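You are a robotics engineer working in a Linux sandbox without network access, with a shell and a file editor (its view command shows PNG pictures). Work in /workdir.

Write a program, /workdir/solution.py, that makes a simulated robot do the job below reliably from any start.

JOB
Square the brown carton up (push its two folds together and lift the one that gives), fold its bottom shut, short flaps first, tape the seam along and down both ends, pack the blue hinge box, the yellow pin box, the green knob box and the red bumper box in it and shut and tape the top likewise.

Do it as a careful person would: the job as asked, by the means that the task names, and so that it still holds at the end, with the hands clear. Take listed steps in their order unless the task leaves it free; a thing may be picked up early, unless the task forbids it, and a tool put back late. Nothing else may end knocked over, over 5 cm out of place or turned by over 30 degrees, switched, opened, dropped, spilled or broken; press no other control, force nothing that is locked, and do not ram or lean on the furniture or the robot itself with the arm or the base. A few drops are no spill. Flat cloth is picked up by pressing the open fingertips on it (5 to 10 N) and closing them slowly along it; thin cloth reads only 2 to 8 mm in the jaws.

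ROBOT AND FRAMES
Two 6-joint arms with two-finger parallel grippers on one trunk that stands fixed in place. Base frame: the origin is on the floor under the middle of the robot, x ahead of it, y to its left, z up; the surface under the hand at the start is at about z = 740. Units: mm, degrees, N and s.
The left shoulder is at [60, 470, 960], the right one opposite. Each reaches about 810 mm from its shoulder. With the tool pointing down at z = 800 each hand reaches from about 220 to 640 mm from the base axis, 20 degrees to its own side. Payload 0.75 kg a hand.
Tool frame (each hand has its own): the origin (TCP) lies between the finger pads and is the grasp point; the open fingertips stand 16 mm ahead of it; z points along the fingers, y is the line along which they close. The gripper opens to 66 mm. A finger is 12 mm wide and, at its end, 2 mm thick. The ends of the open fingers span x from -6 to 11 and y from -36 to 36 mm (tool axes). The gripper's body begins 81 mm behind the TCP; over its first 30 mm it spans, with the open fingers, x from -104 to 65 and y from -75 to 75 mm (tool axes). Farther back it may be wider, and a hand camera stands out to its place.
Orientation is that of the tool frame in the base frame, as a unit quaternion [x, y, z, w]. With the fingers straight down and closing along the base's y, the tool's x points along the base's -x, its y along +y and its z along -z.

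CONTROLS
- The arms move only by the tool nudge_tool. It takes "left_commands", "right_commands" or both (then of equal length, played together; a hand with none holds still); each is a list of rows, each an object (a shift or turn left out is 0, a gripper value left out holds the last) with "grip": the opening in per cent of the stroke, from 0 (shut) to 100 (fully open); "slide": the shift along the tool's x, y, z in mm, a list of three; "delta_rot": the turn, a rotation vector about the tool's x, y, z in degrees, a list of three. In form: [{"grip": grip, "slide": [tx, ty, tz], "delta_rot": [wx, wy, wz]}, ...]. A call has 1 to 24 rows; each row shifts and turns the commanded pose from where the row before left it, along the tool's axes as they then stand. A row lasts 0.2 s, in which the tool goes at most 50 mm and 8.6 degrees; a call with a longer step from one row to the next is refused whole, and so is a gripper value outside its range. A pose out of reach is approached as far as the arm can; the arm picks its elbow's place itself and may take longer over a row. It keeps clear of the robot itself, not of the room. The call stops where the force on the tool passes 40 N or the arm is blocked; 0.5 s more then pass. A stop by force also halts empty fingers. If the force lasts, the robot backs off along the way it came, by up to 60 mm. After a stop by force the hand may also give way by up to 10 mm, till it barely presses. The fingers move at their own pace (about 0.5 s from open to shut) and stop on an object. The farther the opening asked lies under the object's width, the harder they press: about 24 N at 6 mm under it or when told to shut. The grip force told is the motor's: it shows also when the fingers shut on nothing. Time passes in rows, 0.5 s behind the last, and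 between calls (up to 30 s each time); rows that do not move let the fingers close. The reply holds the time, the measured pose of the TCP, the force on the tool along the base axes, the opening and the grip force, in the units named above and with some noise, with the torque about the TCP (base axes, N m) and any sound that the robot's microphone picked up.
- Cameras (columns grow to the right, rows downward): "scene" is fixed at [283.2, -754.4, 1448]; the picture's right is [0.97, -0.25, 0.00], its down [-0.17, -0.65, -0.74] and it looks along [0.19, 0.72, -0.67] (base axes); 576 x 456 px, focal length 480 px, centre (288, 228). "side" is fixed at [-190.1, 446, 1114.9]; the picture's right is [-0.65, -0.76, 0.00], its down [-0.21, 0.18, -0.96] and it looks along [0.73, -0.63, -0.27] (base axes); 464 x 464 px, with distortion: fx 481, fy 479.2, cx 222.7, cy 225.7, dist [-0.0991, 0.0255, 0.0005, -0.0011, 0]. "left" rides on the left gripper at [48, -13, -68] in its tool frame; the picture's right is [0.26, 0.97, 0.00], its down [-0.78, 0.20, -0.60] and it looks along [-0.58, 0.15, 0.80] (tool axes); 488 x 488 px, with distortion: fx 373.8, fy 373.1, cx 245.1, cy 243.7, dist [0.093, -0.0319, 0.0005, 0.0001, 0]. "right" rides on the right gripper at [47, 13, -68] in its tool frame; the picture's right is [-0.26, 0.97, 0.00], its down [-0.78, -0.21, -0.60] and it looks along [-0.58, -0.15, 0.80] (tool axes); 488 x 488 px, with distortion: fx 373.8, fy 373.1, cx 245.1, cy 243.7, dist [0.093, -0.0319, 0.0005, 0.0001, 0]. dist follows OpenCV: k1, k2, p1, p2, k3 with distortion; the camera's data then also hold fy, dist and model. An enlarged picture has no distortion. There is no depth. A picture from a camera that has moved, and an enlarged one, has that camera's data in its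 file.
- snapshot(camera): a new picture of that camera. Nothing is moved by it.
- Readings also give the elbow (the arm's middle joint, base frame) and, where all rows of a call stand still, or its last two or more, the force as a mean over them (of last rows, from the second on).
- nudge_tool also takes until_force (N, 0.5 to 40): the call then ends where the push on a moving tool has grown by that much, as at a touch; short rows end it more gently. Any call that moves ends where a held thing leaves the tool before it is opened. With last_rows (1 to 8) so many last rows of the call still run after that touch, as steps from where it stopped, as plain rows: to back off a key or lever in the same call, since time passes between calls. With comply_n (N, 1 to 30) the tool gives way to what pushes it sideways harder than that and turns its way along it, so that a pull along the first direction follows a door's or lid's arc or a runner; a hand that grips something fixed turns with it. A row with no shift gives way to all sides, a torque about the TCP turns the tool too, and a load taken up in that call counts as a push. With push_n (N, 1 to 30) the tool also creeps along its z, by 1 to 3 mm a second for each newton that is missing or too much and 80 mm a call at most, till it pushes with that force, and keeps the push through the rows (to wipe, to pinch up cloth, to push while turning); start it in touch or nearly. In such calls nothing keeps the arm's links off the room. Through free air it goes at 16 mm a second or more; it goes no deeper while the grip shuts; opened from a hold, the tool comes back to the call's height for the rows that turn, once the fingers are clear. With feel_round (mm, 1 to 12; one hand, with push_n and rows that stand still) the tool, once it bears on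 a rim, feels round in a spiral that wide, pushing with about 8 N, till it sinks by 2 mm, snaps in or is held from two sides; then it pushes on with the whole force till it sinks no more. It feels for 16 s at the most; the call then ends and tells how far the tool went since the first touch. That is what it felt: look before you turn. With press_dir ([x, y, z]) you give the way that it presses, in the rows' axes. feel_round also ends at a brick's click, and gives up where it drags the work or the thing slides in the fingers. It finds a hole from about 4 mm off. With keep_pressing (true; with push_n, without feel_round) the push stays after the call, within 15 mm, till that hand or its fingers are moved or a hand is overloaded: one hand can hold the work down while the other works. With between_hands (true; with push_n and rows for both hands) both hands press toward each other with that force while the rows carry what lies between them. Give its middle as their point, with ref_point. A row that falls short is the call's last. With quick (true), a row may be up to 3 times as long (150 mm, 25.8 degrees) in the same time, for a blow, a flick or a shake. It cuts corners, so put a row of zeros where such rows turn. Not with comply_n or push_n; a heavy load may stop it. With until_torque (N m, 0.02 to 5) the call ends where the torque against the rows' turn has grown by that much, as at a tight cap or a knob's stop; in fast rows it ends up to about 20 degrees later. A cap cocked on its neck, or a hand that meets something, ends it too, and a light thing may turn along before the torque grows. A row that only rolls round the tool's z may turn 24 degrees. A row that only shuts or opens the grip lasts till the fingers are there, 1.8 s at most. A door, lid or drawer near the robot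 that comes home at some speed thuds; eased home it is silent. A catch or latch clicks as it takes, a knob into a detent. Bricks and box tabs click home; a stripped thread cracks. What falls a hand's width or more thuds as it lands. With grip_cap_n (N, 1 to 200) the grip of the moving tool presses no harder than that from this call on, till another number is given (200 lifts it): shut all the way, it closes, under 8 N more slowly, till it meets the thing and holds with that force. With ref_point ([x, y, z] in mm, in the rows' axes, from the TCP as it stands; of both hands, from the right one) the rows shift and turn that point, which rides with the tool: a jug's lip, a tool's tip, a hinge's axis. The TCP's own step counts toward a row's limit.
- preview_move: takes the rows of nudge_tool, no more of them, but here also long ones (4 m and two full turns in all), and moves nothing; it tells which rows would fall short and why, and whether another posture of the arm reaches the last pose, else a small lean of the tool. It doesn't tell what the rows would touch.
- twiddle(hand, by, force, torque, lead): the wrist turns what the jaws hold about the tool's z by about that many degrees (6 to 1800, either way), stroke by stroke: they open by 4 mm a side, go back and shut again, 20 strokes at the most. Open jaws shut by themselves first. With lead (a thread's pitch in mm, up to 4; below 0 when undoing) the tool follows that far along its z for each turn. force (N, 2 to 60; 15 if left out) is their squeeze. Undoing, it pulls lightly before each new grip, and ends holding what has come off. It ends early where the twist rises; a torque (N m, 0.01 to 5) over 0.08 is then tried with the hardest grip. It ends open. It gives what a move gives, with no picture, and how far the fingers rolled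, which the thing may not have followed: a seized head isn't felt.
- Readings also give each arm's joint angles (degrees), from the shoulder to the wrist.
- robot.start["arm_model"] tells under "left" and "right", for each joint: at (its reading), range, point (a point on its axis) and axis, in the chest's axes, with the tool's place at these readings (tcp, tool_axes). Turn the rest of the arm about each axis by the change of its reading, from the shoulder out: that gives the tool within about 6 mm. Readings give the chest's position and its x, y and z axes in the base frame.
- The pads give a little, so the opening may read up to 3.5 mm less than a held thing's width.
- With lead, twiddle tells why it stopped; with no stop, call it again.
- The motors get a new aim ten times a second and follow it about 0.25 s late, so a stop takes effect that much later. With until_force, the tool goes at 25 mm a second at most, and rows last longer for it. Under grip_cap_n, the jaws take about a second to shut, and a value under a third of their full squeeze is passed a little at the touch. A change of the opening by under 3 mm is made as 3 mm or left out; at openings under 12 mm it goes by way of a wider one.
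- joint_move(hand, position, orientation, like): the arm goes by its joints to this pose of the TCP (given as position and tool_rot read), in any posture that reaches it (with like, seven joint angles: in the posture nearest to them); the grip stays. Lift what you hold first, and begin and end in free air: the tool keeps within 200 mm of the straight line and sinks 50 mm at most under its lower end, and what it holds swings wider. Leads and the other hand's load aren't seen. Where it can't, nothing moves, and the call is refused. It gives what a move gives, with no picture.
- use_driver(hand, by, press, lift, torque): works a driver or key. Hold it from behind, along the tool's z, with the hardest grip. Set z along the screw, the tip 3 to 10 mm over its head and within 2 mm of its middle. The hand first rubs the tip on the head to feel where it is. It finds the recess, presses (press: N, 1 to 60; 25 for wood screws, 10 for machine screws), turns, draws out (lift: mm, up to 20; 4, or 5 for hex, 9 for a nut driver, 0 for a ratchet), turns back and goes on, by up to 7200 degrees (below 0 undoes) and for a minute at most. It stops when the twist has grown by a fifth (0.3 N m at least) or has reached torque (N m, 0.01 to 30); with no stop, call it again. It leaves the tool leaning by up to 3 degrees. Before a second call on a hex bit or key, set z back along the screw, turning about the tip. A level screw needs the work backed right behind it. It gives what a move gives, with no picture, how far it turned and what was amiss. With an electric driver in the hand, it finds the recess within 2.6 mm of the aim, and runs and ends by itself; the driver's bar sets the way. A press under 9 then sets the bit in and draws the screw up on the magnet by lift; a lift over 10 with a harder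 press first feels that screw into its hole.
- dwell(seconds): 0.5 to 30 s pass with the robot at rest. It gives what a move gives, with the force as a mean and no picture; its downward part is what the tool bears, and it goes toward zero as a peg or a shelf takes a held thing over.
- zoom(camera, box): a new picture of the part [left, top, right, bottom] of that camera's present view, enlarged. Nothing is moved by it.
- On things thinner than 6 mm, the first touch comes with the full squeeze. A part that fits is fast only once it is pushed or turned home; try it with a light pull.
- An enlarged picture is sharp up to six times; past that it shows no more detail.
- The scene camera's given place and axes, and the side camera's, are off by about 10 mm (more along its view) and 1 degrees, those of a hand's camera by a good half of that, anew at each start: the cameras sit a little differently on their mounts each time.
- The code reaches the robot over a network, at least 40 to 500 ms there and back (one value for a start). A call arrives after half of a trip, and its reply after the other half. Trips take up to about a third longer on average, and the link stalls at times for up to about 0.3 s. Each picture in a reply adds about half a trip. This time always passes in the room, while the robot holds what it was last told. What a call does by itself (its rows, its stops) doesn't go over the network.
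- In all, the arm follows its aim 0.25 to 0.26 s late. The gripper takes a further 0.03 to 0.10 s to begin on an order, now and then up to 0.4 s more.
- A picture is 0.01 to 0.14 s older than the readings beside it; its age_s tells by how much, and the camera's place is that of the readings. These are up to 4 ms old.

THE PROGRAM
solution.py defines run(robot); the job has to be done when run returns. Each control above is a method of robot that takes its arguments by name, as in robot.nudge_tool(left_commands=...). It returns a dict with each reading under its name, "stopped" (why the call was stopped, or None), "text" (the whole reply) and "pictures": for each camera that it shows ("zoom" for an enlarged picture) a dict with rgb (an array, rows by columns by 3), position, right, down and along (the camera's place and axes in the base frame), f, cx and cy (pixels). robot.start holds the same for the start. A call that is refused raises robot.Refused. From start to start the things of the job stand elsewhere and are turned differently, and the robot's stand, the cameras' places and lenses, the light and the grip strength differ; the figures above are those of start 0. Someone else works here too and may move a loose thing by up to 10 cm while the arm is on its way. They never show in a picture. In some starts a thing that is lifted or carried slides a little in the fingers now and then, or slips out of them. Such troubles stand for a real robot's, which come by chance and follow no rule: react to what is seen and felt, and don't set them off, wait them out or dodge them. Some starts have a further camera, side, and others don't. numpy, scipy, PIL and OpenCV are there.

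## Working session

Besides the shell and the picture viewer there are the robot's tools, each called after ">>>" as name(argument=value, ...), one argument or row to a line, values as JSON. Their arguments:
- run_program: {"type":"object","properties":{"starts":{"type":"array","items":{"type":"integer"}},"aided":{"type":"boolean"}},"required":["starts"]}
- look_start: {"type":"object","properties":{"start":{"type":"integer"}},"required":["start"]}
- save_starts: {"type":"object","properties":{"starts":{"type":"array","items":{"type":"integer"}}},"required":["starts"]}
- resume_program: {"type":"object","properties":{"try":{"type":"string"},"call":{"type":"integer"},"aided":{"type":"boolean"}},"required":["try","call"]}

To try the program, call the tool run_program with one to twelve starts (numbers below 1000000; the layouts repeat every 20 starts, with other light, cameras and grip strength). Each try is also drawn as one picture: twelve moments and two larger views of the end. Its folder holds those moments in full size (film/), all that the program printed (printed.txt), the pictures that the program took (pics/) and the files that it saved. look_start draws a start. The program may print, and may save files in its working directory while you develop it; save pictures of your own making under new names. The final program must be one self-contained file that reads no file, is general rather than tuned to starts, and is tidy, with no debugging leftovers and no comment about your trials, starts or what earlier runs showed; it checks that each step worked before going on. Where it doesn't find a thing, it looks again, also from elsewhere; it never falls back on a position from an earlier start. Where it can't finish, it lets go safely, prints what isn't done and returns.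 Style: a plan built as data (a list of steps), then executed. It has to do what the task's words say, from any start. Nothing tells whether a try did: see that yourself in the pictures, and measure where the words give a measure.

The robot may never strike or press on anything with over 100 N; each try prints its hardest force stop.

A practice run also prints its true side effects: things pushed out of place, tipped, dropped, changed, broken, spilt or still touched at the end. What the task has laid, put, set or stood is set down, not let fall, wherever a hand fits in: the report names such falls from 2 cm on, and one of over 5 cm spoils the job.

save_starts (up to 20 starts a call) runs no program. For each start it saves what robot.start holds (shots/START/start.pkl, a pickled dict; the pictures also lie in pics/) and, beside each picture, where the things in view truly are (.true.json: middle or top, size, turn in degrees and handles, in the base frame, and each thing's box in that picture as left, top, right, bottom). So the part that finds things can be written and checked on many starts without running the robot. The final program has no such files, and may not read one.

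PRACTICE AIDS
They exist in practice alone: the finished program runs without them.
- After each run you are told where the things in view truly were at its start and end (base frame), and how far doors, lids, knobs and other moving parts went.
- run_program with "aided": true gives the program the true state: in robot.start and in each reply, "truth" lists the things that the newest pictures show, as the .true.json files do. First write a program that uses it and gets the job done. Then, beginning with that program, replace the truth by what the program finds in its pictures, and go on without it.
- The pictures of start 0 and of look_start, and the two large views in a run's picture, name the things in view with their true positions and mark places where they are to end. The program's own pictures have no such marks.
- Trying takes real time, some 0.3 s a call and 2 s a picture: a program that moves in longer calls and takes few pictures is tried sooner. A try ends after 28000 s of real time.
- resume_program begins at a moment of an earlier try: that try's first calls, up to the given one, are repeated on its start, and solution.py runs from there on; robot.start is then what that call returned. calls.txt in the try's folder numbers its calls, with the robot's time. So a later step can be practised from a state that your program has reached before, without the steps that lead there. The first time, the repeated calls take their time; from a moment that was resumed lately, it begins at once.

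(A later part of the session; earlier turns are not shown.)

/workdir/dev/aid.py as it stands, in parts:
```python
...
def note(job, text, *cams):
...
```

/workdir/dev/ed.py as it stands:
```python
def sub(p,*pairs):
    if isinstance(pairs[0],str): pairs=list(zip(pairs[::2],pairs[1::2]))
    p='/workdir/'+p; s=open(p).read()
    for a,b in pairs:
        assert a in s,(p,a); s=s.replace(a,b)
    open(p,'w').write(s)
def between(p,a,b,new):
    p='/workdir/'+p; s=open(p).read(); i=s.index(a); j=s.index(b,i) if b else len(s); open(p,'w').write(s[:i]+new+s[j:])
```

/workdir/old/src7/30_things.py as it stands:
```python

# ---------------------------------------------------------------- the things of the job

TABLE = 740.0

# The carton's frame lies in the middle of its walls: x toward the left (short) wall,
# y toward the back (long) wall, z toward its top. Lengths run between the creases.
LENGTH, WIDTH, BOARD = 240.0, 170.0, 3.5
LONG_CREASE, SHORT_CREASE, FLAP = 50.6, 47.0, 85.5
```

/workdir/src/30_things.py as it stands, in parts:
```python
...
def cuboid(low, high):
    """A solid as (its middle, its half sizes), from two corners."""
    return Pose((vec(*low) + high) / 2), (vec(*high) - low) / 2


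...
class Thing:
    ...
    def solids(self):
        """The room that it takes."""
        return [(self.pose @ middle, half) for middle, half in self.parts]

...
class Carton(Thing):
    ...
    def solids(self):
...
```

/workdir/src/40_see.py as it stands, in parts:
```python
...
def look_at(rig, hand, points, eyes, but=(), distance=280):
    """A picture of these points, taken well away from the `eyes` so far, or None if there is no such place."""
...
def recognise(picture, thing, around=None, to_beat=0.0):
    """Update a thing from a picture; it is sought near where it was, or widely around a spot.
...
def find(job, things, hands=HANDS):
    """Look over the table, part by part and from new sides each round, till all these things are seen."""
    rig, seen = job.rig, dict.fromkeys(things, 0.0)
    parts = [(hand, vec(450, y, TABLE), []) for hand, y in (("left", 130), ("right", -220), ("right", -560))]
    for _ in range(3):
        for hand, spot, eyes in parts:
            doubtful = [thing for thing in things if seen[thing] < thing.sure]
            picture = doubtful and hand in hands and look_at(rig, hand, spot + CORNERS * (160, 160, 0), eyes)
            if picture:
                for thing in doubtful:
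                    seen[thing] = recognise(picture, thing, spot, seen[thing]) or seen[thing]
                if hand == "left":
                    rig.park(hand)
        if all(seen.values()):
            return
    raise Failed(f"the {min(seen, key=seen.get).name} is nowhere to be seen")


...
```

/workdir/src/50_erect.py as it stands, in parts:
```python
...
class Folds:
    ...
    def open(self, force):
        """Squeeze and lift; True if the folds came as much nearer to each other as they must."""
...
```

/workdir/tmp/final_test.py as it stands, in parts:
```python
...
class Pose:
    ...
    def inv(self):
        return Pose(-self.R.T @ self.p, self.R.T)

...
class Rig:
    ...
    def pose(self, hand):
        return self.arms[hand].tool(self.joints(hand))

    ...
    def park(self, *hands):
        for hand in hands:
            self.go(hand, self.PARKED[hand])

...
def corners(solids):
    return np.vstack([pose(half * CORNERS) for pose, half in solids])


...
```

```bash
cd /workdir; cat src/50_erect.py
```

```text
# ---------------------------------------------------------------- squaring and moving the carton

def fingertip(point, along, camera, finger=0, width=66.0):
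    """The tool's pose with the end of its fingers (finger 1 or -1: of that one alone) at a point."""
    R = axes(along, x=camera)
    return Pose(point - R @ vec(3, finger * (width / 2 + 1), 16), R)


def down(heading, pitch):
    return unit(heading) * cos(pitch) - Z * sin(pitch)


def at_level(point, z):
    return vec(point[0], point[1], z)


def slide_flat(job, goal):
    """Press both hands' fingertips on the flat carton and slide it; from far off the right hand does it alone."""
    rig, start = job.rig, job.carton.pose
    path = [start.toward(goal, share) for share in np.linspace(0, 1, 5)]

    def ease(tip):
        way = [pose @ tip for pose in (start + 50 * Z, *path, goal + 50 * Z)]
        return min(15, *[rig.ease("left", poses, but=("carton", "table")) for poses in (way, way[1:], way[-2::-1])])

    lefts = [fingertip(vec(x, x / 28 - 7.8, 40), cos(pitch) * ry(-heading) @ -X + sin(pitch) * Y, -Y)
             for x, pitch, heading in product((130, 100, 160), (60, 50, 70), (25, 10, 40))]
    tips = {"left": max(lefts, key=ease), "right": fingertip(vec(-110, -6.5, 0), Y, Z)}
    if ease(tips["left"]) < 3:
        tips = {"right": fingertip(-6.5 * Y, Y, Z)}
    ways = {hand: [pose @ tip for pose in path] for hand, tip in tips.items()}
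    pulls = {hand: (way[-1].p - way[0].p) * 2 / max(10, norm(way[-1].p - way[0].p)) for hand, way in ways.items()}
    for hand, way in ways.items():
        rig.grip(hand, 0)
        rig.travel(hand, way[0] + 50 * Z, *way, way[-1] + 50 * Z)
    rig.move_both({h: [way[0] + 10 * Z] for h, way in ways.items()})
    rig.move_both({h: [way[0], way[0].pushing(-6 * Z)] for h, way in ways.items()}, step=5)
    rig.move_both({h: [pose.pushing(pulls[h] - 6 * Z) for pose in way] for h, way in ways.items()}, step=12, swing=3)
    note(job, "slid")
    rig.move_both({h: [way[-1], way[-1] + 50 * Z] for h, way in ways.items()}, step=15)
    job.carton.pose = goal
    rig.park("left")


def bring_flat(job, goal):
    """Bring the flat carton to where both hands reach its folds."""
    for _ in range(6):
        shift, twist = see(job, job.carton).gap(goal)
        if shift < 10 and twist < 3.5:
            return
        slide_flat(job, goal)
    raise Failed("the flat carton does not slide into place")


class Folds:
    """The two hands at the flat carton's folds, as the angle between its walls opens from 2 degrees."""

    def __init__(self, job):
        self.rig, pose = job.rig, job.carton.pose
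        self.left, _, self.front = pose.R.T
        self.angle = 90 - job.carton.skew
        self.hinge = at_level(pose.p, TABLE) + self.left * (Carton.HALF_LENGTH + Carton.HALF_WIDTH * cos(self.angle))
        self.hinge += self.hinge - self.low_fold(self.angle)
        self.raised = dict.fromkeys(HANDS, 0.0)   # how much too high each hand feels the table

    def low_fold(self, angle):
        """It is pushed to the right as the carton opens, to where both hands can clamp the tube."""
        return self.hinge - self.left * np.interp(angle, (25, 70), (0, 100))

    def high_fold(self, angle):
        return (self.low_fold(angle) + (Carton.CARD + 2 * Carton.HALF_WIDTH * sin(angle)) * Z
                - 2 * (Carton.HALF_LENGTH + Carton.HALF_WIDTH * cos(angle)) * self.left)

    def stop(self, angle, out=0.0, up=0.0):
        up = up + self.raised["left"] + np.interp(angle, (20, 45), (2.5, 7))
        point = self.low_fold(angle) + (1 + out) * self.left + up * Z
        return fingertip(point, down(-self.left, np.interp(angle, (40, 70), (66, 42))), self.front, 1, 2)

    def lift(self, angle, out=0.0, up=0.0):
        point = self.high_fold(angle) - out * self.left + (self.raised["right"] + up) * Z
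        return fingertip(point, down(self.left, 70), self.front, -1)

    def feel_table(self):
        """The folds only give where they are pushed within 2 mm of their creases."""
        rig, height = self.rig, self.high_fold(2)[2] - TABLE - 0.4

        def touch(up):
            return {"left": self.stop(2, 12, up - 1.7), "right": self.lift(2, 14, up - height)}

        rig.grip("left", 0)
        rig.travel("left", touch(60)["left"], self.stop(2), self.stop(97))
        rig.travel("right", touch(60)["right"], self.lift(2), self.lift(90), self.lift(134))
        rig.move_both({h: [pose] for h, pose in touch(10).items()}, step=15)
        rig.move_both({h: [pose, pose.pushing(-6 * Z)] for h, pose in touch(-2).items()}, step=4)
        note(self.job, "touch firm")
        rig.move_both({h: [pose.pushing(-3 * Z)] for h, pose in touch(-1).items()}, step=4)
        note(self.job, "touch light")
        self.raised = {h: rig.pose(h).p[2] - pose.p[2] for h, pose in touch(0).items()}

    def squeeze(self, angles, forces):
        paths = {"left": [], "right": []}
        for angle, force in zip(angles, forces):
            push = (force * unit(self.low_fold(angle) + Carton.CARD * Z - self.high_fold(angle))
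                    - np.interp(angle, (70, 90), (0, 3)) * Z)
            press = np.interp(angle, (20, 45), (4, 1))
            paths["left"].append(self.stop(angle).pushing(-(push @ self.left) * self.left - press * Z))
            paths["right"].append(self.lift(angle).pushing(push))
        self.rig.move_both(paths, step=6)
        self.angle = angles[-1]

    def span(self):
        return norm(self.rig.pose("left")(vec(3, 2, 16)) - self.rig.pose("right")(vec(3, -34, 16)))

    def open(self, force):
        """Squeeze and lift; True if the folds came as much nearer to each other as they must."""
        angle = self.angle
        self.rig.move_both({"left": [self.stop(angle, 10).pushing(-3 * Z)], "right": [self.lift(angle, 10)]}, step=5)
        self.rig.settle(["right"], 0.8)
        self.squeeze((angle, angle), (4, force))
        before = self.span()
        angles = np.linspace(angle, max(angle + 5, 36), 8)[1:]
        forces = np.interp(angles, (12, 25, 50), (force, 10, 7))
        self.squeeze(angles, forces)
        nearer = np.diff([norm(self.high_fold(a) - self.low_fold(a)) for a in (angles[-1], angle)])[0]
        note(self.job, f"opening: nearer {before - self.span():.1f} of {nearer:.1f} raised {np.array(list(self.raised.values()))}")
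        if abs(before - self.span() - nearer) < 10:
            return True
        self.squeeze(np.r_[angles[::-1], angle], np.r_[forces[::-1], 0])
        self.rig.move_both({"left": [self.stop(angle, 10), self.stop(angle, 10, 60)],
                            "right": [self.lift(angle, 10), self.lift(angle, 10, 60)]}, step=15)
        return False

    def overbend(self, until):
        """The walls spring back by some 45 degrees, so they are held that far past square for a while."""
        rig, left = self.rig, self.left
        self.squeeze([a for a in (42, 48, 55, 62, 70, 80, 90) if a > self.angle] + [97], [7] * 8)
        rig.move("right", self.lift(97).pushing(2 * left - 8 * Z))
        rig.move("left", self.stop(97, 10), self.stop(97, 40, 60), self.stop(97, 150, 150))
        rig.move("right", *[self.lift(a).pushing(np.interp(a, (97, 125), (2, 0)) * left
                                                 - np.interp(a, (97, 125), (8, 5)) * Z)
                            for a in np.linspace(97, until, 9)], step=10)
        rig.wait(4)
        note(self.job, "overbent")
        rig.move("right", *[self.lift(a).pushing(-np.interp(a, (88, 135), (0, 5)) * Z) for a in np.linspace(until, 88, 10)],
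                 self.lift(88, 30, 10), self.lift(88, 100, 60), step=10)


def square_up(job, place):
    """Push the two folds together, lift the right one and bend the walls past square."""
    carton = job.carton
    for higher, force in ((0, 18), (-2, 22), (2, 22), (0, 26)):
        if abs(carton.skew) <= 15:
            return
        if carton.skew > 70:
            bring_flat(job, place)
        folds = Folds(job)
        folds.job = job
        folds.feel_table()
        folds.raised["right"] += higher
        if folds.open(force if folds.angle < 12 else 10):
            break
        job.rig.park("left")
        see(job, carton)
    else:
        raise Failed("the carton does not open")
    folds.overbend(134)
    carton.pose = Pose(folds.low_fold(90) - Carton.HALF_LENGTH * folds.left + Carton.FLANK * Z, carton.pose.R)
    carton.skew = 0.0
    see(job, job.carton)
    if abs(carton.skew) > 15:
        raise Failed("the carton does not stay square")


def clamp(pose, hand, at, roll, pitch, gap=0.0, force=0.0):
    """A hand's two fingertips on its end wall, at (y, z); with no roll they lie across the tube."""
    inward = -SIDE[hand] * X
    R = rx(roll) @ axes(down(inward, pitch), x=-Z)
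    end = vec(3 - 5 * np.clip(pitch / 12, -1, 1), 0, 16)
    return (pose @ Pose(vec(0, *at) - (Carton.END + gap) * inward - R @ end, R)).pushing(force * pose.R @ inward)


def carry(job, path, at, rolls, pitches, force, width):
    """Clamp the carton between the two hands and take it through these poses; a hand rolls on if its wrist needs it."""
    rig = job.rig
    stations = [(0, 20, 0, 30), (0, 20, 0, 0), *[(i, 0, force, 0) for i in range(len(path))], (-1, 22, 0, 0), (-1, 25, 0, 60)]

    def way(hand, roll, stations):
        return [clamp(path[i] + up * Z, hand, at, roll, pitches[i], gap, push) for i, gap, push, up in stations]

    def hands(*stations):
        return {hand: way(hand, roll, stations) for hand, roll in zip(HANDS, rolls)}

    rolls = [max(roll + vec(0, 4, -4, 8, -8, 12, -12), key=lambda r: min(3.5, rig.arms[hand].room(way(hand, r, stations))))
             for hand, roll in zip(HANDS, rolls)]
    before, held, after = hands(*stations[:2]), hands(*stations[2:-2]), hands(*stations[-2:])
    for hand in HANDS:
        rig.grip(hand, width)
        rig.travel(hand, *before[hand], *held[hand], *after[hand])
    rig.move_both(before)
    rig.move_both(hands((0, 0, 0, 0), (0, 0, force, 0)), step=5)
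    note(job, "tips clamped")
    for i in range(1, len(path) - 1):
        with suppress(Stopped):   # it cannot be let go of in the air
            rig.move_both({h: [poses[i]] for h, poses in held.items()}, step=12, swing=4)
        if i in (2, 3, 5): note(job, f"tips {i}")
    rig.move_both(hands((-1, 0, force, -1), (-1, 0, 0, 0), (-1, 22, 0, 0)), step=4)
    rig.move_both(after)


def confirm(job, was):
    """See that the carton has been turned over, and does not rather lie or stand as it did."""
    carton = job.carton
    job.rig.park("left")
    picture = look_at(job.rig, "right", corners(carton.solids() + was.solids()), [], but=(carton.name,))
    if picture and recognise(picture, was, to_beat=recognise(picture, carton)):
        vars(carton).update(vars(was))
        raise Failed("the carton has slipped from the hands")
    see(job, carton)


def stand_up(job, goal):
    """Stand the open tube on its top flaps."""
    was, start = copy(job.carton), job.carton.pose
    if not was.lying:
        return
    swung = [Pose((start + 85 * Z).toward(goal + 35 * Z, share).p, start.toward(goal, share).R)
             for share in (0.2, 0.5, 0.8, 1)]
    path = [start, start + 40 * Z, *swung, goal + 8 * Z, goal]
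    carry(job, path, (-22, 0), (0, 180), np.zeros(len(path)), 6, 66)
    job.carton.pose = goal
    confirm(job, was)


def drag(job, goal):
    """Pinch the standing near flap and drag the carton to its place."""
    rig, carton = job.rig, job.carton
    for _ in range(3):
        shift, twist = carton.pose.gap(goal)
        if shift < 12 and twist < 4:
            return
        path = [carton.pose.toward(goal, share) for share in np.linspace(0, 1, 7)]
        flap = Pose((0, Carton.FLANK - Carton.CARD / 2, Carton.LONG_CREASE), rx(carton.upper[Carton.NEAR]))
        pinches = [flap @ Pose((Carton.FLAP - 8) * Z, axes(-Z, x=s * X)) for s in (1, -1)]
        pinch = max(pinches, key=lambda pinch: rig.arms["right"].room([pose @ pinch for pose in path]))
        poses = [pose @ pinch for pose in path]
        rig.grip("right", 40)
        rig.travel("right", poses[0].back(60), *poses)
        rig.move("right", poses[0], step=12)
        rig.grip("right", 0, grip_cap_n=14)
        note(job, "pinched")
        rig.move("right", *[pose + 2 * Z for pose in poses], poses[-1], step=10, swing=4)
        rig.grip("right", 40, grip_cap_n=200)
        rig.move("right", poses[-1].back(60), step=15)
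        carton.pose = path[-1]
        see(job, job.carton)
    raise Failed("the carton does not follow the hand")


def tip_over(job, goal):
    """Lay the carton, shut end up, on its far wall, so that its open end faces the robot.

    The hands roll the way that it would swing by itself, and their fingers stay on the walls if it does.
    """
    carton = job.carton
    was, start = copy(carton), carton.pose
    if was.lying:
        return
    swung = [placed(*(start.p + share * (goal.p - start.p))[:2], TABLE + height,
                    start.yaw + min(1, 1.6 * share) * wrap(goal.yaw - start.yaw), roll)
             for share, height, roll in ((0.1, 156, 12), (0.35, 180, 35), (0.6, 184, 60), (0.8, 152, 80), (1, 112, 90))]
    path = [start, *swung, goal @ Pose(R=rx(180))]
    carry(job, path, (46, 14), (-40, -30), (18, 15, 5, 0, 6, 12, 12), 14, 34)
    carton.pose, carton.upper, carton.lower, carton.taped = goal, np.zeros(4), 90.0, False
    confirm(job, was)


def raise_up(job, goal):
    """Pinch the lying carton's upper flap and roll the carton onto its bottom."""
    rig, carton = job.rig, job.carton
    was, start, ways = copy(carton), carton.pose, []
    if not was.lying:
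        return
    for camera, slant, bend in product((1, -1), (0, 20, 40, -20), (0, 15)):
        poses = []
        for share in np.linspace(0, 1, 9):
            tilt = 90 * (1 - share)
            pose = placed(*(start.p + share * (goal.p - start.p))[:2],
                          TABLE + Carton.FLANK * sin(tilt) + (Carton.LID + 1.6) * cos(tilt),
                          start.yaw + share * wrap(goal.yaw - start.yaw), -tilt)
            crease = Pose((0, Carton.CARD / 2 - Carton.FLANK, Carton.LONG_CREASE), rx(bend * (1 - share)))
            poses.append(pose @ crease @ Pose(76 * Z, ry(-slant) @ axes(-Z, x=camera * X)))
        room = rig.ease("right", [poses[0].back(40), *poses], but=("carton",))
        ways.append((min(25, room) - 0.1 * (bend + abs(slant)), poses))
    poses = max(ways, key=lambda way: way[0])[1]
    rig.grip("right", 66)
    rig.travel("right", poses[0].back(40), *poses)
    rig.move("right", poses[0], step=10)
    rig.grip("right", 0, grip_cap_n=20)
    note(job, "pinched")
    with suppress(Stopped):
        rig.move("right", *poses[1:], step=12, swing=4)
    rig.grip("right", 40, grip_cap_n=200)
    rig.move("right", rig.aimed("right").back(60), step=15)
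    carton.pose = goal
    confirm(job, was)
```

```bash
cd /workdir; cat src/90_plan.py; cat src/65_pack.py; cat src/30_things.py
```

```text
# ---------------------------------------------------------------- the plan

class Job:
    """What the steps know and hand on."""

    def __init__(self, robot):
        self.rig = Rig(robot)
        self.carton = Carton(placed(0, 0, TABLE + 6.5, 90, -90), Carton.FLAT)
        self.gun = Gun(Pose((TABLE + Gun.HEIGHT) * Z))
        self.gun_home = None   # where the gun lay
        self.hold = None       # the gun's pose in the right tool's frame, while it is held
        self.wedged = False       # the right hand, between the short flaps
        self.flaps_held = False   # by the left hand, till the tape holds them
        self.boxes = {name: Box(name, *facts) for name, *facts in BOXES}
        self.rig.blocks.update(FURNITURE)


def get_ready(job):
    rig = job.rig
    for hand in HANDS:
        rig.jump(hand, rig.PARKED[hand])
    views = survey(rig)
    pairs = match_views(views)
    fit_joint_zeros(rig, views, pairs)
    spots = matched_spots(views, pairs)
    lift = (TABLE - table_height(spots)) * Z
    rig.shift(lift)
    note(job, f"lift {lift[2]:.1f}")
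    rig.blocks["board"] = standing_board(spots + lift)
    things = [job.carton, job.gun, *job.boxes.values()]
    find(job, things)
    rig.blocks.update({thing.name: thing for thing in things})


def look_at_carton(job):
    see(job, job.carton)


def shut_and_tape(end, place):
    return [[("bring the carton into place", drag, place),
             (f"hold the {end}'s short flaps flat", wedge_short_flaps),
             (f"fold the {end}'s far flap", fold_far_flap),
             (f"fold the {end}'s near flap", fold_near_flap)],
            [(f"hold the {end} shut", hold_flaps),
             ("take the tape gun", take_gun),
             (f"tape the {end}'s first end", tape_first_end),
             (f"tape the {end}'s seam", tape_seam),
             (f"tape the {end}'s last end", tape_last_end),
             ("put the tape gun back", put_gun_back),
             (f"check the {end}'s tape", check_tape)],
            [("see that the tape gun lies where it did", check_gun)]]


FLAT_PLACE = placed(381, -245, TABLE + 6.5, 90, -90)
PACKING_PLACE = placed(398, -203, TABLE + Carton.LID, 130)
ATTEMPTS = 4

# Stages of steps (what, function, arguments); when a step fails, its stage is begun again.
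PLAN = [
    [("set the arms and find the things", get_ready)],
    [("square the carton up", square_up, FLAT_PLACE)],
    [("stand it bottom up", stand_up, placed(385, -170, TABLE + Carton.RIM, 90))],
    [("fold the bottom's short flaps", fold_short_flaps)],
    *shut_and_tape("bottom", placed(385, -185, TABLE + Carton.RIM, 129)),
    [("lay the carton on its side", tip_over, placed(440, -230, TABLE + Carton.FLANK, 105, -90))],
    [("stand it on its bottom", raise_up, placed(394, -203, TABLE + Carton.LID, 130))],
    [("bring the carton into place", drag, PACKING_PLACE)],
    *[[(f"pack the {name}", pack_box, name)] for name, *_ in BOXES],
    [("look at the packed carton", look_at_carton), ("fold the top's short flaps", fold_short_flaps)],
    *shut_and_tape("top", PACKING_PLACE),
]


def let_go(job):
    """Put the gun back and draw the hands away; the left one stays if the flaps need it."""
    rig = job.rig
    if job.hold and rig.width("right") > Gun.breadth - 8:
        with suppress(Failed):
            put_gun_back(job)
    elif job.hold:
        job.hold, job.gun.pose, rig.blocks[Gun.name] = None, rig.pose("right") @ job.hold, job.gun
        job.gun.rest()
        rig.load["right"], rig.held["right"], rig.point["right"] = (0.0, np.zeros(3)), [], np.zeros(3)
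    free = [hand for hand, busy in (("left", job.flaps_held), ("right", job.hold)) if not (busy or rig.parked(hand))]
    with suppress(Failed):
        rig.move_both({hand: [rig.aimed(hand).pushing(0 * Z)] for hand in free or ["right"]}, step=3)
    for hand in free:
        with suppress(Failed):
            if hand == "right" and job.wedged:
                pull_wedge(job)
            rig.grip(hand, max(40, rig.width(hand)), grip_cap_n=200)
            rig.back_off(hand)
            rig.park(hand)
    if not job.flaps_held:
        job.carton.spring_back()


def attempt(job, stage, again):
    """Go through a stage's steps; True if they all worked."""
    what = "look at the carton"
    try:
        if again and Carton.name in job.rig.blocks:
            look_at_carton(job)
        for what, step, *arguments in stage:
            step(job, *arguments)
    except (Failed, job.rig.robot.Refused) as why:
        print(f"Could not {what}: {why}.")
        let_go(job)
        return False
    return True


def run(robot):
    job = Job(robot)
    for number, stage in enumerate(PLAN):
        if not any(attempt(job, stage, again) for again in range(ATTEMPTS)):
            job.flaps_held = False
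            let_go(job)
            print("Not done:", "; ".join(what for stage in PLAN[number:] for what, *_ in stage))
            return
    print("Done: the carton is packed and taped at both ends.")


# ---------------------------------------------------------------- packing

RELAYS = [vec(x, y, 0) for y in (-48, -62, -34) for x in (222, 210)]   # beside the carton's left end


def box_grasp(box, camera, lean):
    return fingertip((box.size[2] - 17) * Z, ry(lean) @ -Z, camera * X)


def box_way(job, hand, box, heading, lift, way, grasps):
    """The handiest grasp on a box, and the tool's poses that lift the box and take it along this way."""
    if box.pose.R[:, 0] @ heading < 0:
        box.pose = box.pose @ Pose(R=rz(180))
    ways = [(grasp, [pose @ grasp for pose in (box.pose, box.pose + lift * Z, *way)]) for grasp in grasps]
    return max(ways, key=lambda way: min(20, job.rig.arms[hand].room(way[1])))


def way_to_relay(job, box):
    """To the spot that both hands reach best."""
    there, but, ways = copy(box), (box.name, "table"), []
    for relay in RELAYS:
        there.pose = spot = Pose(at_level(job.carton.pose(relay), TABLE - 1), job.carton.pose.R)
        grasp, way = box_way(job, "left", box, Y, 65, [spot + 75 * Z, spot + 20 * Z, spot],
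                             [box_grasp(box, 1, lean) for lean in (15, 25, 35)])
        ease = min(job.rig.ease("left", way[::-1], but), job.rig.ease("right", way_into_carton(job, there)[1], but))
        ways.append((min(ease, 15), grasp, way))
    return max(ways, key=lambda way: way[0])[1:]


def way_into_carton(job, box):
    (x, y), carton = box.seat, job.carton.pose
    tilt = 14 * np.sign(y)   # so that the hand clears the long flaps
    way = [carton @ Pose((x, y * share, Carton.FLOOR - 1.5 + up + box.breadth / 2 * abs(sin(tilt * share))), rx(tilt * share))
           for up, share in ((208, 0), (123, 0), (65, 0), (47, 1), (0, 1))]
    return box_way(job, "right", box, carton.R[:, 0], 215, way, [box_grasp(box, -1, -11 * np.sign(x))])


def move_box(job, hand, box, find_way, paces):
    """Grip a box and take it along its way; if the hand is held up, it puts the box back. Returns the way."""
    rig = job.rig
    grasp, way = take(job, hand, box, lambda: find_way(job, box), min(66, box.breadth + 18), 14)
    way[0] = box.pose @ grasp
    try:
        for reached, (pose, step) in enumerate(zip(way[1:], paces)):
            rig.move(hand, pose, step=step, swing=4 + step / 12)
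            if rig.width(hand) < box.breadth - 8:
                raise Failed(f"the {box.name} has slipped out")
            if step > paces[min(reached + 1, len(paces) - 1)]:
                rig.settle([hand], 1.5)
        note(job, "set down")
    except Failed:
        if rig.width(hand) > box.breadth - 8:
            rig.move(hand, *way[reached::-1], step=15, swing=5)
        raise
    finally:
        box.pose, rig.blocks[box.name] = rig.pose(hand) @ grasp.inv(), box
        box.rest()
        rig.grip(hand, box.breadth + 8, grip_cap_n=200)
    return way


def packed(job, box):
    """Whether the box, if it was last had over the carton, shows in it from above."""
    rig, pose = job.rig, job.carton.pose
    if (np.abs(pose.inv()(box.pose.p)[:2]) > (Carton.END + 40, Carton.FLANK + 40)).any():
        return False
    rig.blocks.pop(box.name, None)
    inside = pose(list(product(range(-112, 113, 5), range(-77, 78, 5), [Carton.FLOOR + box.size[2]])))
    for x in (-62, -35):
        rig.travel("right", pose @ fingertip(vec(x, 0, Carton.RIM + 40), ry(11) @ -Z, -X))
        rig.wait()
        area = 25 * Picture(rig.look("right")).painted(inside, box.tint).sum()
        note(job, f"out {area / box.size[0] / box.size[1]:.2f}")
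        if area > box.size[0] * box.size[1] / 4:
            return True
    return False


def pack_box(job, name):
    """The right hand packs a box; the left one first brings it nearer if need be."""
    rig, box = job.rig, job.boxes[name]
    if packed(job, box):
        return
    if rig.arms["right"].room(way_into_carton(job, box)[1]) < 8:
        way = move_box(job, "left", box, way_to_relay, (25, 25, 25, 6))
        rig.move("left", way[-1] + 80 * Z, step=25)
        rig.park("left")
    way = move_box(job, "right", box, way_into_carton, (35, 35, 35, 10, 10, 10))
    rig.move("right", *way[:1:-1], step=15, swing=5)
    if not packed(job, box):
        raise Failed(f"the {name} does not show in the carton")


# ---------------------------------------------------------------- the things of the job

TABLE = 740.0
BOARD = TABLE + 9   # the top of the board that the boxes wait on


def cuboid(low, high):
    """A solid as (its middle, its half sizes), from two corners."""
    return Pose((vec(*low) + high) / 2), (vec(*high) - low) / 2


def ring(centre, radius, count):
    """The sides of a polygon that stands for a level circle."""
    points = np.array([centre + rz(a) @ X * radius * (1 + 3.3 / count ** 2) for a in np.linspace(0, 360, count + 1)])
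    return np.stack([points[:-1], points[1:]], 1)


class Thing:
    """Something that is made of cuboids."""
    name = tint = None
    turns = range(0, 360, 8)   # in which it is sought when it is lost
    plain, sure = 0.15, 0.21   # how well it must fit a picture to count as seen, and to end a search at once

    def __init__(self, pose, *parts):
        self.pose, self.parts = pose, parts

    def solids(self):
        """The room that it takes."""
        return [(self.pose @ middle, half) for middle, half in self.parts]

    def body(self):
        """The cuboids that show in a picture."""
        return self.solids()

    def lines(self):
        return edges(self.body())

    def spots(self):
        """Points at which it shows its tint."""
        return np.vstack([pose(half * list(product((-0.6, 0, 0.6), (-0.6, 0, 0.6), [1]))) for pose, half in self.body()])

    def spread(self):
        """By about how much a fit may change it, in the terms of `moved`."""
        return vec(10, 10, 2.5, 0.4, 0.4, 5)

    def hinges(self):
        return []

    def moved(self, change):
        """A copy, shifted and turned about its origin by so much along the base's axes."""
        thing = copy(self)
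        thing.pose = Pose(self.pose.p + change[:3], turn(change[3:6]) @ self.pose.R)
        return thing


class Carton(Thing):
    """The carton's walls and flaps.

    Its frame lies in the middle of the walls: z toward the end that is worked on,
    x toward the left (short) wall, y toward the near (long) wall.
    """
    SIDES = LEFT, NEAR, RIGHT, FAR = range(4)
    SHORT = [LEFT, RIGHT]
    HALF_LENGTH, HALF_WIDTH, CARD = 120.0, 85.0, 3.5   # the first two to the walls' inner faces
    LONG_CREASE, SHORT_CREASE, FLAP = 50.6, 47.0, 85.5
    END = HALF_LENGTH + CARD            # outer face of a short wall
    FLANK = HALF_WIDTH + CARD           # outer face of a long wall
    LID = LONG_CREASE + CARD / 2        # outer face of a shut end
    FLOOR = -SHORT_CREASE + CARD / 2    # inner face of the shut lower end
    RIM = LONG_CREASE + FLAP            # edge of an unfolded long flap
    FLAT = 88.0                         # the skew of the flat carton
    name, tint, turns, plain = "carton", "brown", range(-48, 49, 6), 0.125
    taped = False                       # its upper end

    def __init__(self, pose, skew=0.0, upper=(0, 0, 0, 0), lower=0.0):
        super().__init__(pose)
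        self.skew = skew
        self.upper, self.lower = vec(*upper), lower   # how far the flaps are folded in; 90 where they are held flat

    def solids(self):
        short = (self.HALF_LENGTH * X, rz(-self.skew) @ X, self.HALF_WIDTH, self.SHORT_CREASE)
        long = (self.HALF_WIDTH * rz(-self.skew) @ Y, Y, self.HALF_LENGTH, self.LONG_CREASE)
        solids = []
        for (middle, out, half, crease), sign, upper in zip((short, long) * 2, (1, 1, -1, -1), self.upper):
            wall = self.pose @ Pose(sign * (middle + out * self.CARD / 2), axes(Z, y=sign * out))
            solids.append((wall, vec(half, self.CARD / 2, crease)))
            for end, angle in ((wall, upper), (wall @ Pose(R=ry(180)), self.lower)):
                solids.append((end @ Pose(crease * Z, rx(angle)) @ Pose(self.FLAP / 2 * Z),
                               vec(half - 3, self.CARD / 2, self.FLAP / 2)))
        return solids

    def body(self):
        strip, half = cuboid((-self.HALF_LENGTH, -24, self.LID), (self.HALF_LENGTH, 24, self.LID + 2))
        return self.solids() + [(self.pose @ strip, half)] * self.taped

    def spots(self):
        return np.array([pose(vec(0.6 * half[0], 0, -0.4 * half[2])) for pose, half in self.solids()])

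    @property
    def lying(self):
        return self.pose.R[2, 1] < -0.7

    def rest(self):
        """Take the small tilts out that a fit leaves, and set it on the table."""
        self.skew = self.FLAT if self.skew > 84 else self.skew
        height = self.CARD + self.HALF_WIDTH * cos(self.skew) if self.lying else self.LID if self.lower else self.RIM
        self.pose = placed(*self.pose.p[:2], TABLE + height, self.pose.yaw, -90 * self.lying)

    def spring_back(self):
        """The hands have let go of the upper flaps."""
        if not self.taped:
            self.upper = np.minimum(self.upper, np.where(np.isin(self.SIDES, self.SHORT), 80, 0.6 * self.upper))

    def hinges(self):
        """Those that are free to spring, by their places in a change; folded flaps keep it square."""
        if not self.upper.any():
            return [] if self.lower else [6]
        return [7 + side for side in self.SIDES if self.upper[side] % 90]

    def bent(self, hinge):
        now = np.r_[self.skew, self.upper][hinge - 6]
        angles = range(-30, 90, 2) if hinge == 6 else np.clip(now + np.arange(-30, 31, 3), 2, 88)
        return [self.moved((angle - now) * (np.arange(11) == hinge)) for angle in angles]

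    def spread(self):
        return np.r_[super().spread(), 0.6 if self.skew > 80 else 2, 4, 4, 4, 4]

    def moved(self, change):
        """The change may go on with that of the skew and those of the upper flaps."""
        carton = super().moved(change)
        if len(change) > 6:
            carton.skew = self.skew + change[6]
            carton.upper = np.where(self.upper % 90, np.clip(self.upper + change[7:], 1, 89), self.upper)
            if self.lying:   # the wall that it lies on stays where it is
                carton.pose = carton.pose @ Pose(self.HALF_WIDTH * (rz(-self.skew) - rz(-carton.skew)) @ Y)
        return carton


class Gun(Thing):
    """The tape gun; in its frame x runs along the handle to the head and z is up as it lies."""
    HEIGHT = 29.0
    ROLLER, ROLLER_RADIUS = vec(141.5, -48.5, 0), 12.0
    HUB = vec(37.5, 12, 22)   # the middle of the roll's upper face
    name, tint, breadth = "tape gun", "red", 22.0
    WEIGHT, BALANCE = 3.5, vec(30, 0, 0)
    BALLS = np.array([(36, 13.5, 0, 62), (143.5, -46.5, 0, 30), (95, -25, 0, 40),
                      (-100, -15, 0, 25), (-140, -15, 0, 25)])
    GRASP = Pose((-42, -15, 0), axes(vec(1, 0, -1), x=Z))   # the tool's pose on the handle

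    def __init__(self, pose):
        super().__init__(pose, cuboid((-153, -27, -29), (-18, -2, 15)), cuboid((-18, -63, -29), (155, 68, 29)))

    def rest(self):
        self.pose = placed(*self.pose.p[:2], TABLE + self.HEIGHT, self.pose.yaw)

    def body(self):
        middle, half = cuboid((-151, -25.5, -14), (-22.5, -4.5, 13))
        return [(self.pose @ middle, half)]

    def lines(self):
        rings = [ring(self.HUB, 37, 12), ring(self.HUB, 53.7, 16), ring(self.ROLLER + 23 * Z, 12, 6)]
        return np.vstack([super().lines(), self.pose(np.vstack(rings))])

    def spots(self):
        return self.pose([*ring(self.HUB, 24, 4)[:, 0], *[(x, -15, 5) for x in (-135, -100, -70, -40)]])


class Handle(Thing):
    """What the hand's camera sees of the gun that it holds; the frame has the gun's axes and lies at the grasp."""
    tint = "red"
    SIDES = [[(-99.6, -25.6, 6.5), (-27.3, -25.6, 6.5)], [(-27.3, -4.3, 8.5), (-99.6, -4.3, 8.5)]]
    END = [[(-24.1, -24.7, 8.1), (-20.9, -20.9, 9.9)], [(-21.3, -19, 9.9), (-21.3, -10.7, 9.9)],
           [(-21.2, -8.9, 10.3), (-24.3, -5.4, 9.6)]]   # short but telling, so it counts three times
    OUTLINE = np.vstack([ring(Gun.HUB, 37.5, 48)[20:31], ring(Gun.HUB - 2 * Z, 37.5, 48)[20:31],
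                         ring(Gun.HUB - 1.9 * Z, 53.35, 48)[20:32],
                         ring(Gun.HUB - 49.3 * Z, 53.35, 48)[[21, 22, 23, 29, 30, 31]],
                         SIDES, END, END, END]) - Gun.GRASP.p

    def lines(self):
        return self.pose(self.OUTLINE)

    def spots(self):
        return self.pose([(x, 0, 10) for x in (-20, -10, 0, 10)])

    def spread(self):
        return vec(4, 1, 3, 2, 2, 2)


class Box(Thing):
    """One of the boxes to pack; its frame lies in the middle of its underside, x along its length."""
    turns, plain, sure = range(0, 180, 10), 0.11, 0.15

    def __init__(self, name, size, seat):
        self.name, self.size, self.tint = name, vec(*size), name.split()[0]
        self.breadth = size[1]
        self.seat = seat   # its place on the carton's floor
        super().__init__(Pose(BOARD * Z), (Pose(size[2] / 2 * Z), self.size / 2))

    def spread(self):
        return vec(8, 8, 4, 0.4, 0.4, 6)

    def rest(self):
        self.pose = placed(*self.pose.p[:2], np.clip(self.pose.p[2], TABLE, BOARD), self.pose.yaw)


BOXES = [("blue hinge box", (95, 50, 40), (30, -36)),
         ("yellow pin box", (70, 45, 30), (-62, 34)),
         ("green knob box", (80, 45, 40), (28, 35)),
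         ("red bumper box", (70, 45, 25), (-62, -33))]

FURNITURE = {"table": Thing(Pose(), cuboid((255, -900, 0), (1100, 400, TABLE))),
             "stand": Thing(Pose(), cuboid((-400, -330, 0), (185, 330, 840)))}
```

View /workdir/tmp/a.png

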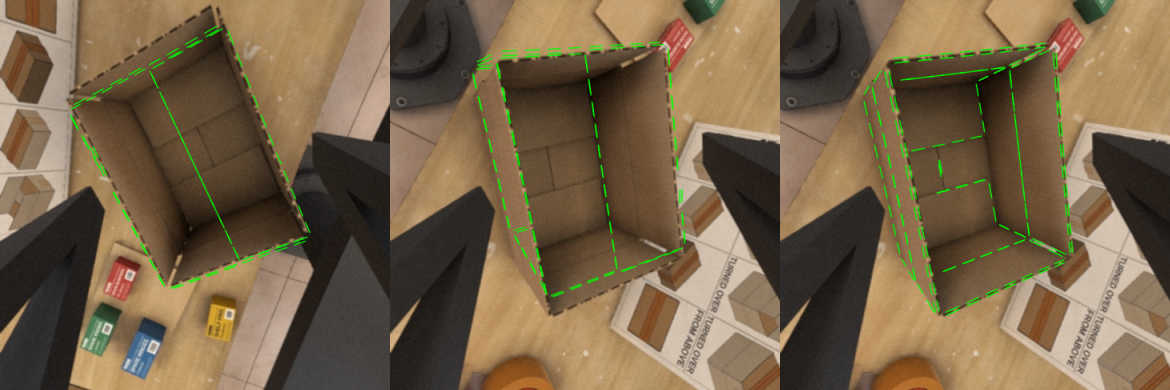

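```bash
cd /workdir; cat > tmp/e1.py <<'EOF'
exec(open('/workdir/dev/ed.py').read())
sub('/workdir/src/50_erect.py', '''    carton = job.carton
    job.rig.park("left")
    picture = look_at(job.rig, "right", corners(carton.solids() + was.solids()), [], but=(carton.name,))
    if picture and recognise(picture, was, to_beat=recognise(picture, carton)):
        vars(carton).update(vars(was))
''', '''    carton, eyes, lead = job.carton, [], 0.0
    job.rig.park("left")
    for _ in range(3):   # from some sides the two look alike
        picture = lead < 0.04 and look_at(job.rig, "right", corners(carton.solids() + was.solids()), eyes, (carton.name,))
        if picture:
            lead += (recognise(picture, carton) or 0.1) - (recognise(picture, was) or 0.1)
            note(job, f"lead {lead:.3f}")
    if lead < 0:
        vars(carton).update(vars(was))
''')
sub('/workdir/src/40_see.py', '''                    seen[thing] = recognise(picture, thing, spot, seen[thing]) or seen[thing]
''', '''                    seen[thing] = recognise(picture, thing, spot, seen[thing]) or seen[thing]
                # The gun's red handle looks much like a box.
                seen.update({box: 0.0 for box in things if isinstance(box, Box) and job.gun.covers(box.pose.p)})
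''')
sub('/workdir/src/30_things.py', '''    def body(self):
        middle, half = cuboid((-151,''', '''    def covers(self, point):
        return any((np.abs(pose.inv()(point)) < half + 10)[:2].all() for pose, half in self.solids())

    def body(self):
        middle, half = cuboid((-151,''')
EOF
python3 tmp/e1.py; cat dev/b.sh dev/final.sh; cat dev/aid.py | head -150
```

```text
#!/bin/bash
# dev/b.sh "RESUME=..;LAST=..;TRUTH=.." [extra files]  -> solution.py (dev build)
cd /workdir; S="$1"; shift
{ cat src/*.py dev/aid.py "$@"; echo "RESUME=None; LAST=99; PICTURES=True; TRUTH=('things','carton','gun','box','hold')"; echo "$S"; } > solution.py
python3 -m pyflakes solution.py 2>/dev/null | grep -v "redefinition\|imported but" | head; python3 -c "compile(open('solution.py').read(),'s','exec')"
#!/bin/bash
# dev/final.sh [out] -> the self-contained program
cd /workdir; OUT=${1:-solution.py}
cat src/*.py | grep -v '^\s*\(if .*: \)\?note(\|folds.job = job' > $OUT
python3 -m pyflakes $OUT; python3 -c "compile(open('$OUT').read(),'s','exec')"; wc -l $OUT


# ---- development overlay
import os, pickle, time, sys, warnings
warnings.filterwarnings('ignore', 'Optimal')
np.set_printoptions(precision=1, suppress=True, linewidth=200)
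DRY = 'dry' in globals()
class Counting:
    def __init__(s, robot, n=0):
        s._r = robot; s.n = n; s.start = robot.start; s.Refused = robot.Refused; s.truth = robot.start.get('truth'); s.peak = 0
    def __getattr__(s, name):
        f = getattr(s._r, name)
        def g(**kw):
            s.n += 1; r = f(**kw)
            if r.get('truth'): s.truth = r['truth']
            s.peak = max([s.peak] + [norm(r[h + '_wrist_force']) for h in HANDS if h + '_wrist_force' in r])
            if r.get('stopped'): say(f'   #{s.n} STOPPED: {r["stopped"]}', True)
            for k in r:
                if 'sound' in k or 'heard' in k: say(f'   #{s.n} {k} {r[k]}')
            odd = [l for l in r.get('text', '').splitlines() if not l.startswith(('clock', 'left_', 'right_', 'left joints', 'right joints', 'chest', 'heard', 'truth', 'stops so far')) and name in ('nudge_tool', 'joint_move')]
            if odd and not r.get('stopped'): say(f'   #{s.n} text: {str(odd)[:300]}')
            return r
        return g
def say(s, loud=False):
    s = s.replace(', ', ',')
    if DRY: return
    with open('notes.txt', 'a') as f: f.write(s + '\n')
    if loud: print(s)
class _P(pickle.Pickler):
    def persistent_id(s, o):
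        if isinstance(o, type) and globals().get(o.__name__) is o and o.__name__ != 'Rotation': return 'c:' + o.__name__
        if isinstance(o, Counting): return 'robot'
        if isinstance(o, np.ndarray) and o.dtype == np.uint8 and o.ndim == 3: return b'png' + cv2.imencode('.png', o)[1].tobytes()
def dump(name, job, obj):
    if DRY: return
    with open(name, 'wb') as f: pickle.dump(job.rig.robot.n, f); _P(f, 4).dump(obj)
def undump(path, robot=None):
    with open(path, 'rb') as f:
        n = pickle.load(f); c = Counting(robot, n) if robot else None
        class U(pickle.Unpickler):
            def persistent_load(s, i):
                if isinstance(i, bytes): return cv2.imdecode(np.frombuffer(i[3:], np.uint8), 1)
                return c if i == 'robot' else globals()[i[2:]]
        return U(f).load()
def short_names(truth): return {t['name'].replace('brown carton ', '').replace('brown ', ''): t for t in truth or []}
def things(job): return short_names(job.rig.robot.truth)
def true_carton(T, guess):
    th = 90.
    for n in ('left wall', 'right wall'):
        if n in T: th = T[n]['now']
    if 'back wall' in T: th = 180 - T['back wall']['now']
    d = vec(-cos(th), sin(th), 0); n = vec(sin(th), cos(th), 0)
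    W = {'front': -85 * d - Y * 1.75, 'back': 85 * d + Y * 1.75, 'left': 120 * X + 1.75 * n, 'right': -120 * X - 1.75 * n}
    A = []; B = []
    for k, w in W.items():
        t = T.get('carton' if k == 'front' else k + ' wall')
        if t: A.append(w); B.append(t['centre'])
        for e, s in (('top', 1), ('bottom', -1)):
            t = T.get(f'{k} {e} flap')
            if t: A.append(w + Z * s * (50.6 if k in ('front', 'back') else 47)); B.append(t['pivot'])
    if len(A) < 3: return None
    A = np.array(A); B = np.array(B); R = Rotation.align_vectors(B - B.mean(0), A - A.mean(0))[0].as_matrix()
    K = Pose(B.mean(0) - R @ A.mean(0), R)
    top = guess is not None and np.mean(guess.lower) > 45
    names = ('left', 'back', 'right', 'front') if top else ('left', 'front', 'right', 'back')
    upper = [T.get(f"{k} {'top' if top else 'bottom'} flap", {}).get('now', guess.upper[i] if guess else 0) for i, k in enumerate(names)]
    return Carton(K if top else K @ Pose(R=rx(180)), th - 90 if top else 90 - th, upper, 90. if top else 0.)
def level(P):
    if abs(P.R[2, 2]) > .7: return placed(*P.p, P.yaw)
    return placed(*P.p, P.yaw, -90)
def true_hold(job, T, twisted=False):
    t = T.get('red tape gun')
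    if t is None: return None
    P = job.rig.pose('right').inv(); c = P(t['centre']); d = c - P(t['handles'][0])
    w = -unit(np.cross(d, Y)); u = turn(-w * atan2(17, 93.4)) @ unit(d); H = Pose(c, np.column_stack([u, np.cross(w, u), w]))
    v = H.R[:, 1]
    return H if twisted else H.turned(np.degrees(np.cross(v, np.sign(v[1]) * Y)), np.zeros(3))
def true_flat(t): return placed(*t['centre'][:2], t['foot_top_z'][0], t['yaw'])
def force(rig, h):
    arm = rig.arms[h]; q = arm.read_joints(rig.reply); aim = arm.joints(rig.sent[h], rig.aim[h])
    if aim is None: return np.zeros(3)
    J = np.column_stack([arm.give(q + arm.zero, e) for e in np.eye(3)]); d = aim - q - arm.sag(q + arm.zero) - arm.FRICTION * rig.trend[h]
    w = 1 / (arm.FRICTION + 0.1); return np.linalg.lstsq(J * w[:, None], d * w, rcond=None)[0]
def ints(v): return str(np.round(v).astype(int).tolist())
def record(job, kind, view, **more):
    dump(f'see_{job.rig.robot.n:03d}_{kind}.pk', job, dict(job=job, view=view, truth=job.rig.robot.truth, **more))
def note(job, text, *cams):
    rig = job.rig
    if DRY: return
    T = things(job); s = f'#{rig.robot.n} {text}'
    for h in HANDS:
        if norm(rig.joints(h) - rig.PARKED[h]) > 9 and norm(rig.pose(h).p - job.carton.pose.p) < 450: s += f" {h[0].upper()}e{ints(rig.pose(h).p - rig.aimed(h).p)} f{ints(force(rig, h))} w{rig.width(h):.0f}"
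    c = true_carton(T, job.carton)
    if c:
        s += f" | d{ints(job.carton.pose.R.T @ (c.pose.p - job.carton.pose.p))} r{ints(turn_of(job.carton.pose.R.T @ c.pose.R))} k{c.skew:.0f} u{ints(c.upper)}"
    if c and text.startswith('tips'):
        s += ''.join(f" {h[0]}{ints(c.pose.inv()(rig.pose(h)([vec(3, k * (rig.width(h) / 2 + 1), 16) for k in (1, -1)])))}" for h in HANDS if not rig.parked(h)) + f' low{corners(c.solids())[:, 2].min() - TABLE:.0f}'
    if job.hold is not None and true_hold(job, T) and c:
        H = true_hold(job, T, True); g = true_hold(job, T).inv(); G = rig.pose('right') @ H; u = c.pose.R.T @ G.R[:, 0]
        s += f" | roller{ints(c.pose.inv()(G(Gun.ROLLER)) - Carton.LID * Z)} lean{atan2(-u[0], -u[2]):.0f}"
    for n, b in job.boxes.items():
        if n not in rig.blocks and n in T and c and text.startswith(('set down', 'out')): s += f" {n[0]}{ints(c.pose.inv()(T[n]['centre']))}t{T[n]['tilt']}"
    say(s)
    if PICTURES:
        for h in cams: record(job, 'note' + h[0], rig.look(h), text=text)
def show_state(job):
    T = things(job); c = true_carton(T, job.carton)
    return f"{ints(c.pose.p)} yaw{c.pose.yaw:.0f} k{c.skew:.0f} u{ints(c.upper)}" if c else ''
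REAL = {k: globals().get(k) for k in ('recognise', 'fit_hold', 'fit_joint_zeros', 'standing_board')}
JOB = []
def true_pose(job, thing):
    T = things(job)
    if thing.name == 'carton':
        c = true_carton(T, thing); return c and c.pose
    t = T.get('red tape gun' if thing.name == 'tape gun' else thing.name)
    return t and true_flat(t) + 29 * Z * (thing.name == 'tape gun')
def recognise(picture, thing, around=None, to_beat=0.):
    job = JOB[0]
    if DRY:
        if around is not None: thing.pose = level(true_pose(job, thing) or placed(470, -560, 769, 5))
        return 0 if to_beat else 0.5
    record(job, thing.name.split()[0], picture.view, thing=thing, around=around); before = thing.pose; t = time.time()
    ok = REAL['recognise'](picture, thing, around, to_beat); P = true_pose(job, thing)
    if not ok and around is not None: return ok
    s = f'#{job.rig.robot.n} saw {thing.name.split()[0]} q{ok:.2f} at{ints(thing.pose.p)} {thing.pose.yaw:.0f}'
    if around is None: s += f' moved{ints((thing.pose.p - before.p)[:2])} {wrap(thing.pose.yaw - before.yaw):.0f}'
    if P: s += f' err{ints(thing.pose.p - P.p)} {wrap(thing.pose.yaw - P.yaw, 180):.1f}'
    if P and thing.name == 'carton': c = true_carton(things(job), thing); s += f' k{thing.skew:.0f}/{c.skew:.0f} u{ints(thing.upper)}/{ints(c.upper)}'
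    say(s); return ok
def fit_hold(job, view):
    if DRY: return job.hold
    record(job, 'hold', view)
    H = REAL['fit_hold'](job, view); g = job.hold.inv()
    note(job, f"hold{ints(g.p)} phi{atan2(-g.R[2, 2], g.R[0, 2]):.0f} " + (f"tw{np.degrees(np.arcsin(H.inv().R[0, 1])):.0f} roller{ints((job.carton.pose.inv() @ job.rig.pose('right') @ H)(Gun.ROLLER) - Carton.LID * Z)}" if H else 'LOST')); return H
def fit_joint_zeros(rig, views, pairs):
    if DRY: return {'a': 999}
    dump('survey.pk', JOB[0], dict(job=JOB[0], views=views, pairs=pairs)); REAL['fit_joint_zeros'](rig, views, pairs); n = len(pairs)
    say(f"   calibrated {n} {rig.arms['left'].zero} {rig.arms['right'].zero}"); return n
def standing_board(spots):
    if DRY: return Thing(Pose((615, -230, 740), ry(18)), cuboid((0, -240, -5), (120, 240, 285)))
    b = REAL['standing_board'](spots); c = corners(b.solids()) if b.parts else np.zeros((1, 3)); say(f'   board {ints(c.min(0))} {ints(c.max(0))}'); return b
_glance = glance
def glance(job, thing, hand):
    if DRY: return True
    rig = job.rig; look = rig.look; before = thing.pose; seen = []
    rig.look = lambda h: seen.append(look(h)) or seen[0]
    was = copy(thing); ok = _glance(job, thing, hand); del rig.look; P = true_pose(job, thing)
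    record(job, 'glance', seen[0], thing=was)
    say(f'#{rig.robot.n} glance {thing.name.split()[0]} {ok} q{Picture(seen[0]).quality(thing):.2f} moved{ints(thing.pose.p - before.p)} {wrap(thing.pose.yaw - before.yaw):.0f}' + (f' err{ints(thing.pose.p - P.p)} {wrap(thing.pose.yaw - P.yaw, 180):.1f}' if P else ''))
    return okTraceback (most recent call last):
  File "/workdir/tmp/e1.py", line 2, in <module>
    sub('/workdir/src/50_erect.py', '''    carton = job.carton
    ~~~^^^^^^^^^^^^^^^^^^^^^^^^^^^^^^^^^^^^^^^^^^^^^^^^^^^^^^^
        job.rig.park("left")
        ^^^^^^^^^^^^^^^^^^^^
    ...<11 lines>...
            vars(carton).update(vars(was))
            ^^^^^^^^^^^^^^^^^^^^^^^^^^^^^^
    ''')
    ^^^^
  File "<string>", line 3, in sub
FileNotFoundError: [Errno 2] No such file or directory: '/workdir//workdir/src/50_erect.py'
```

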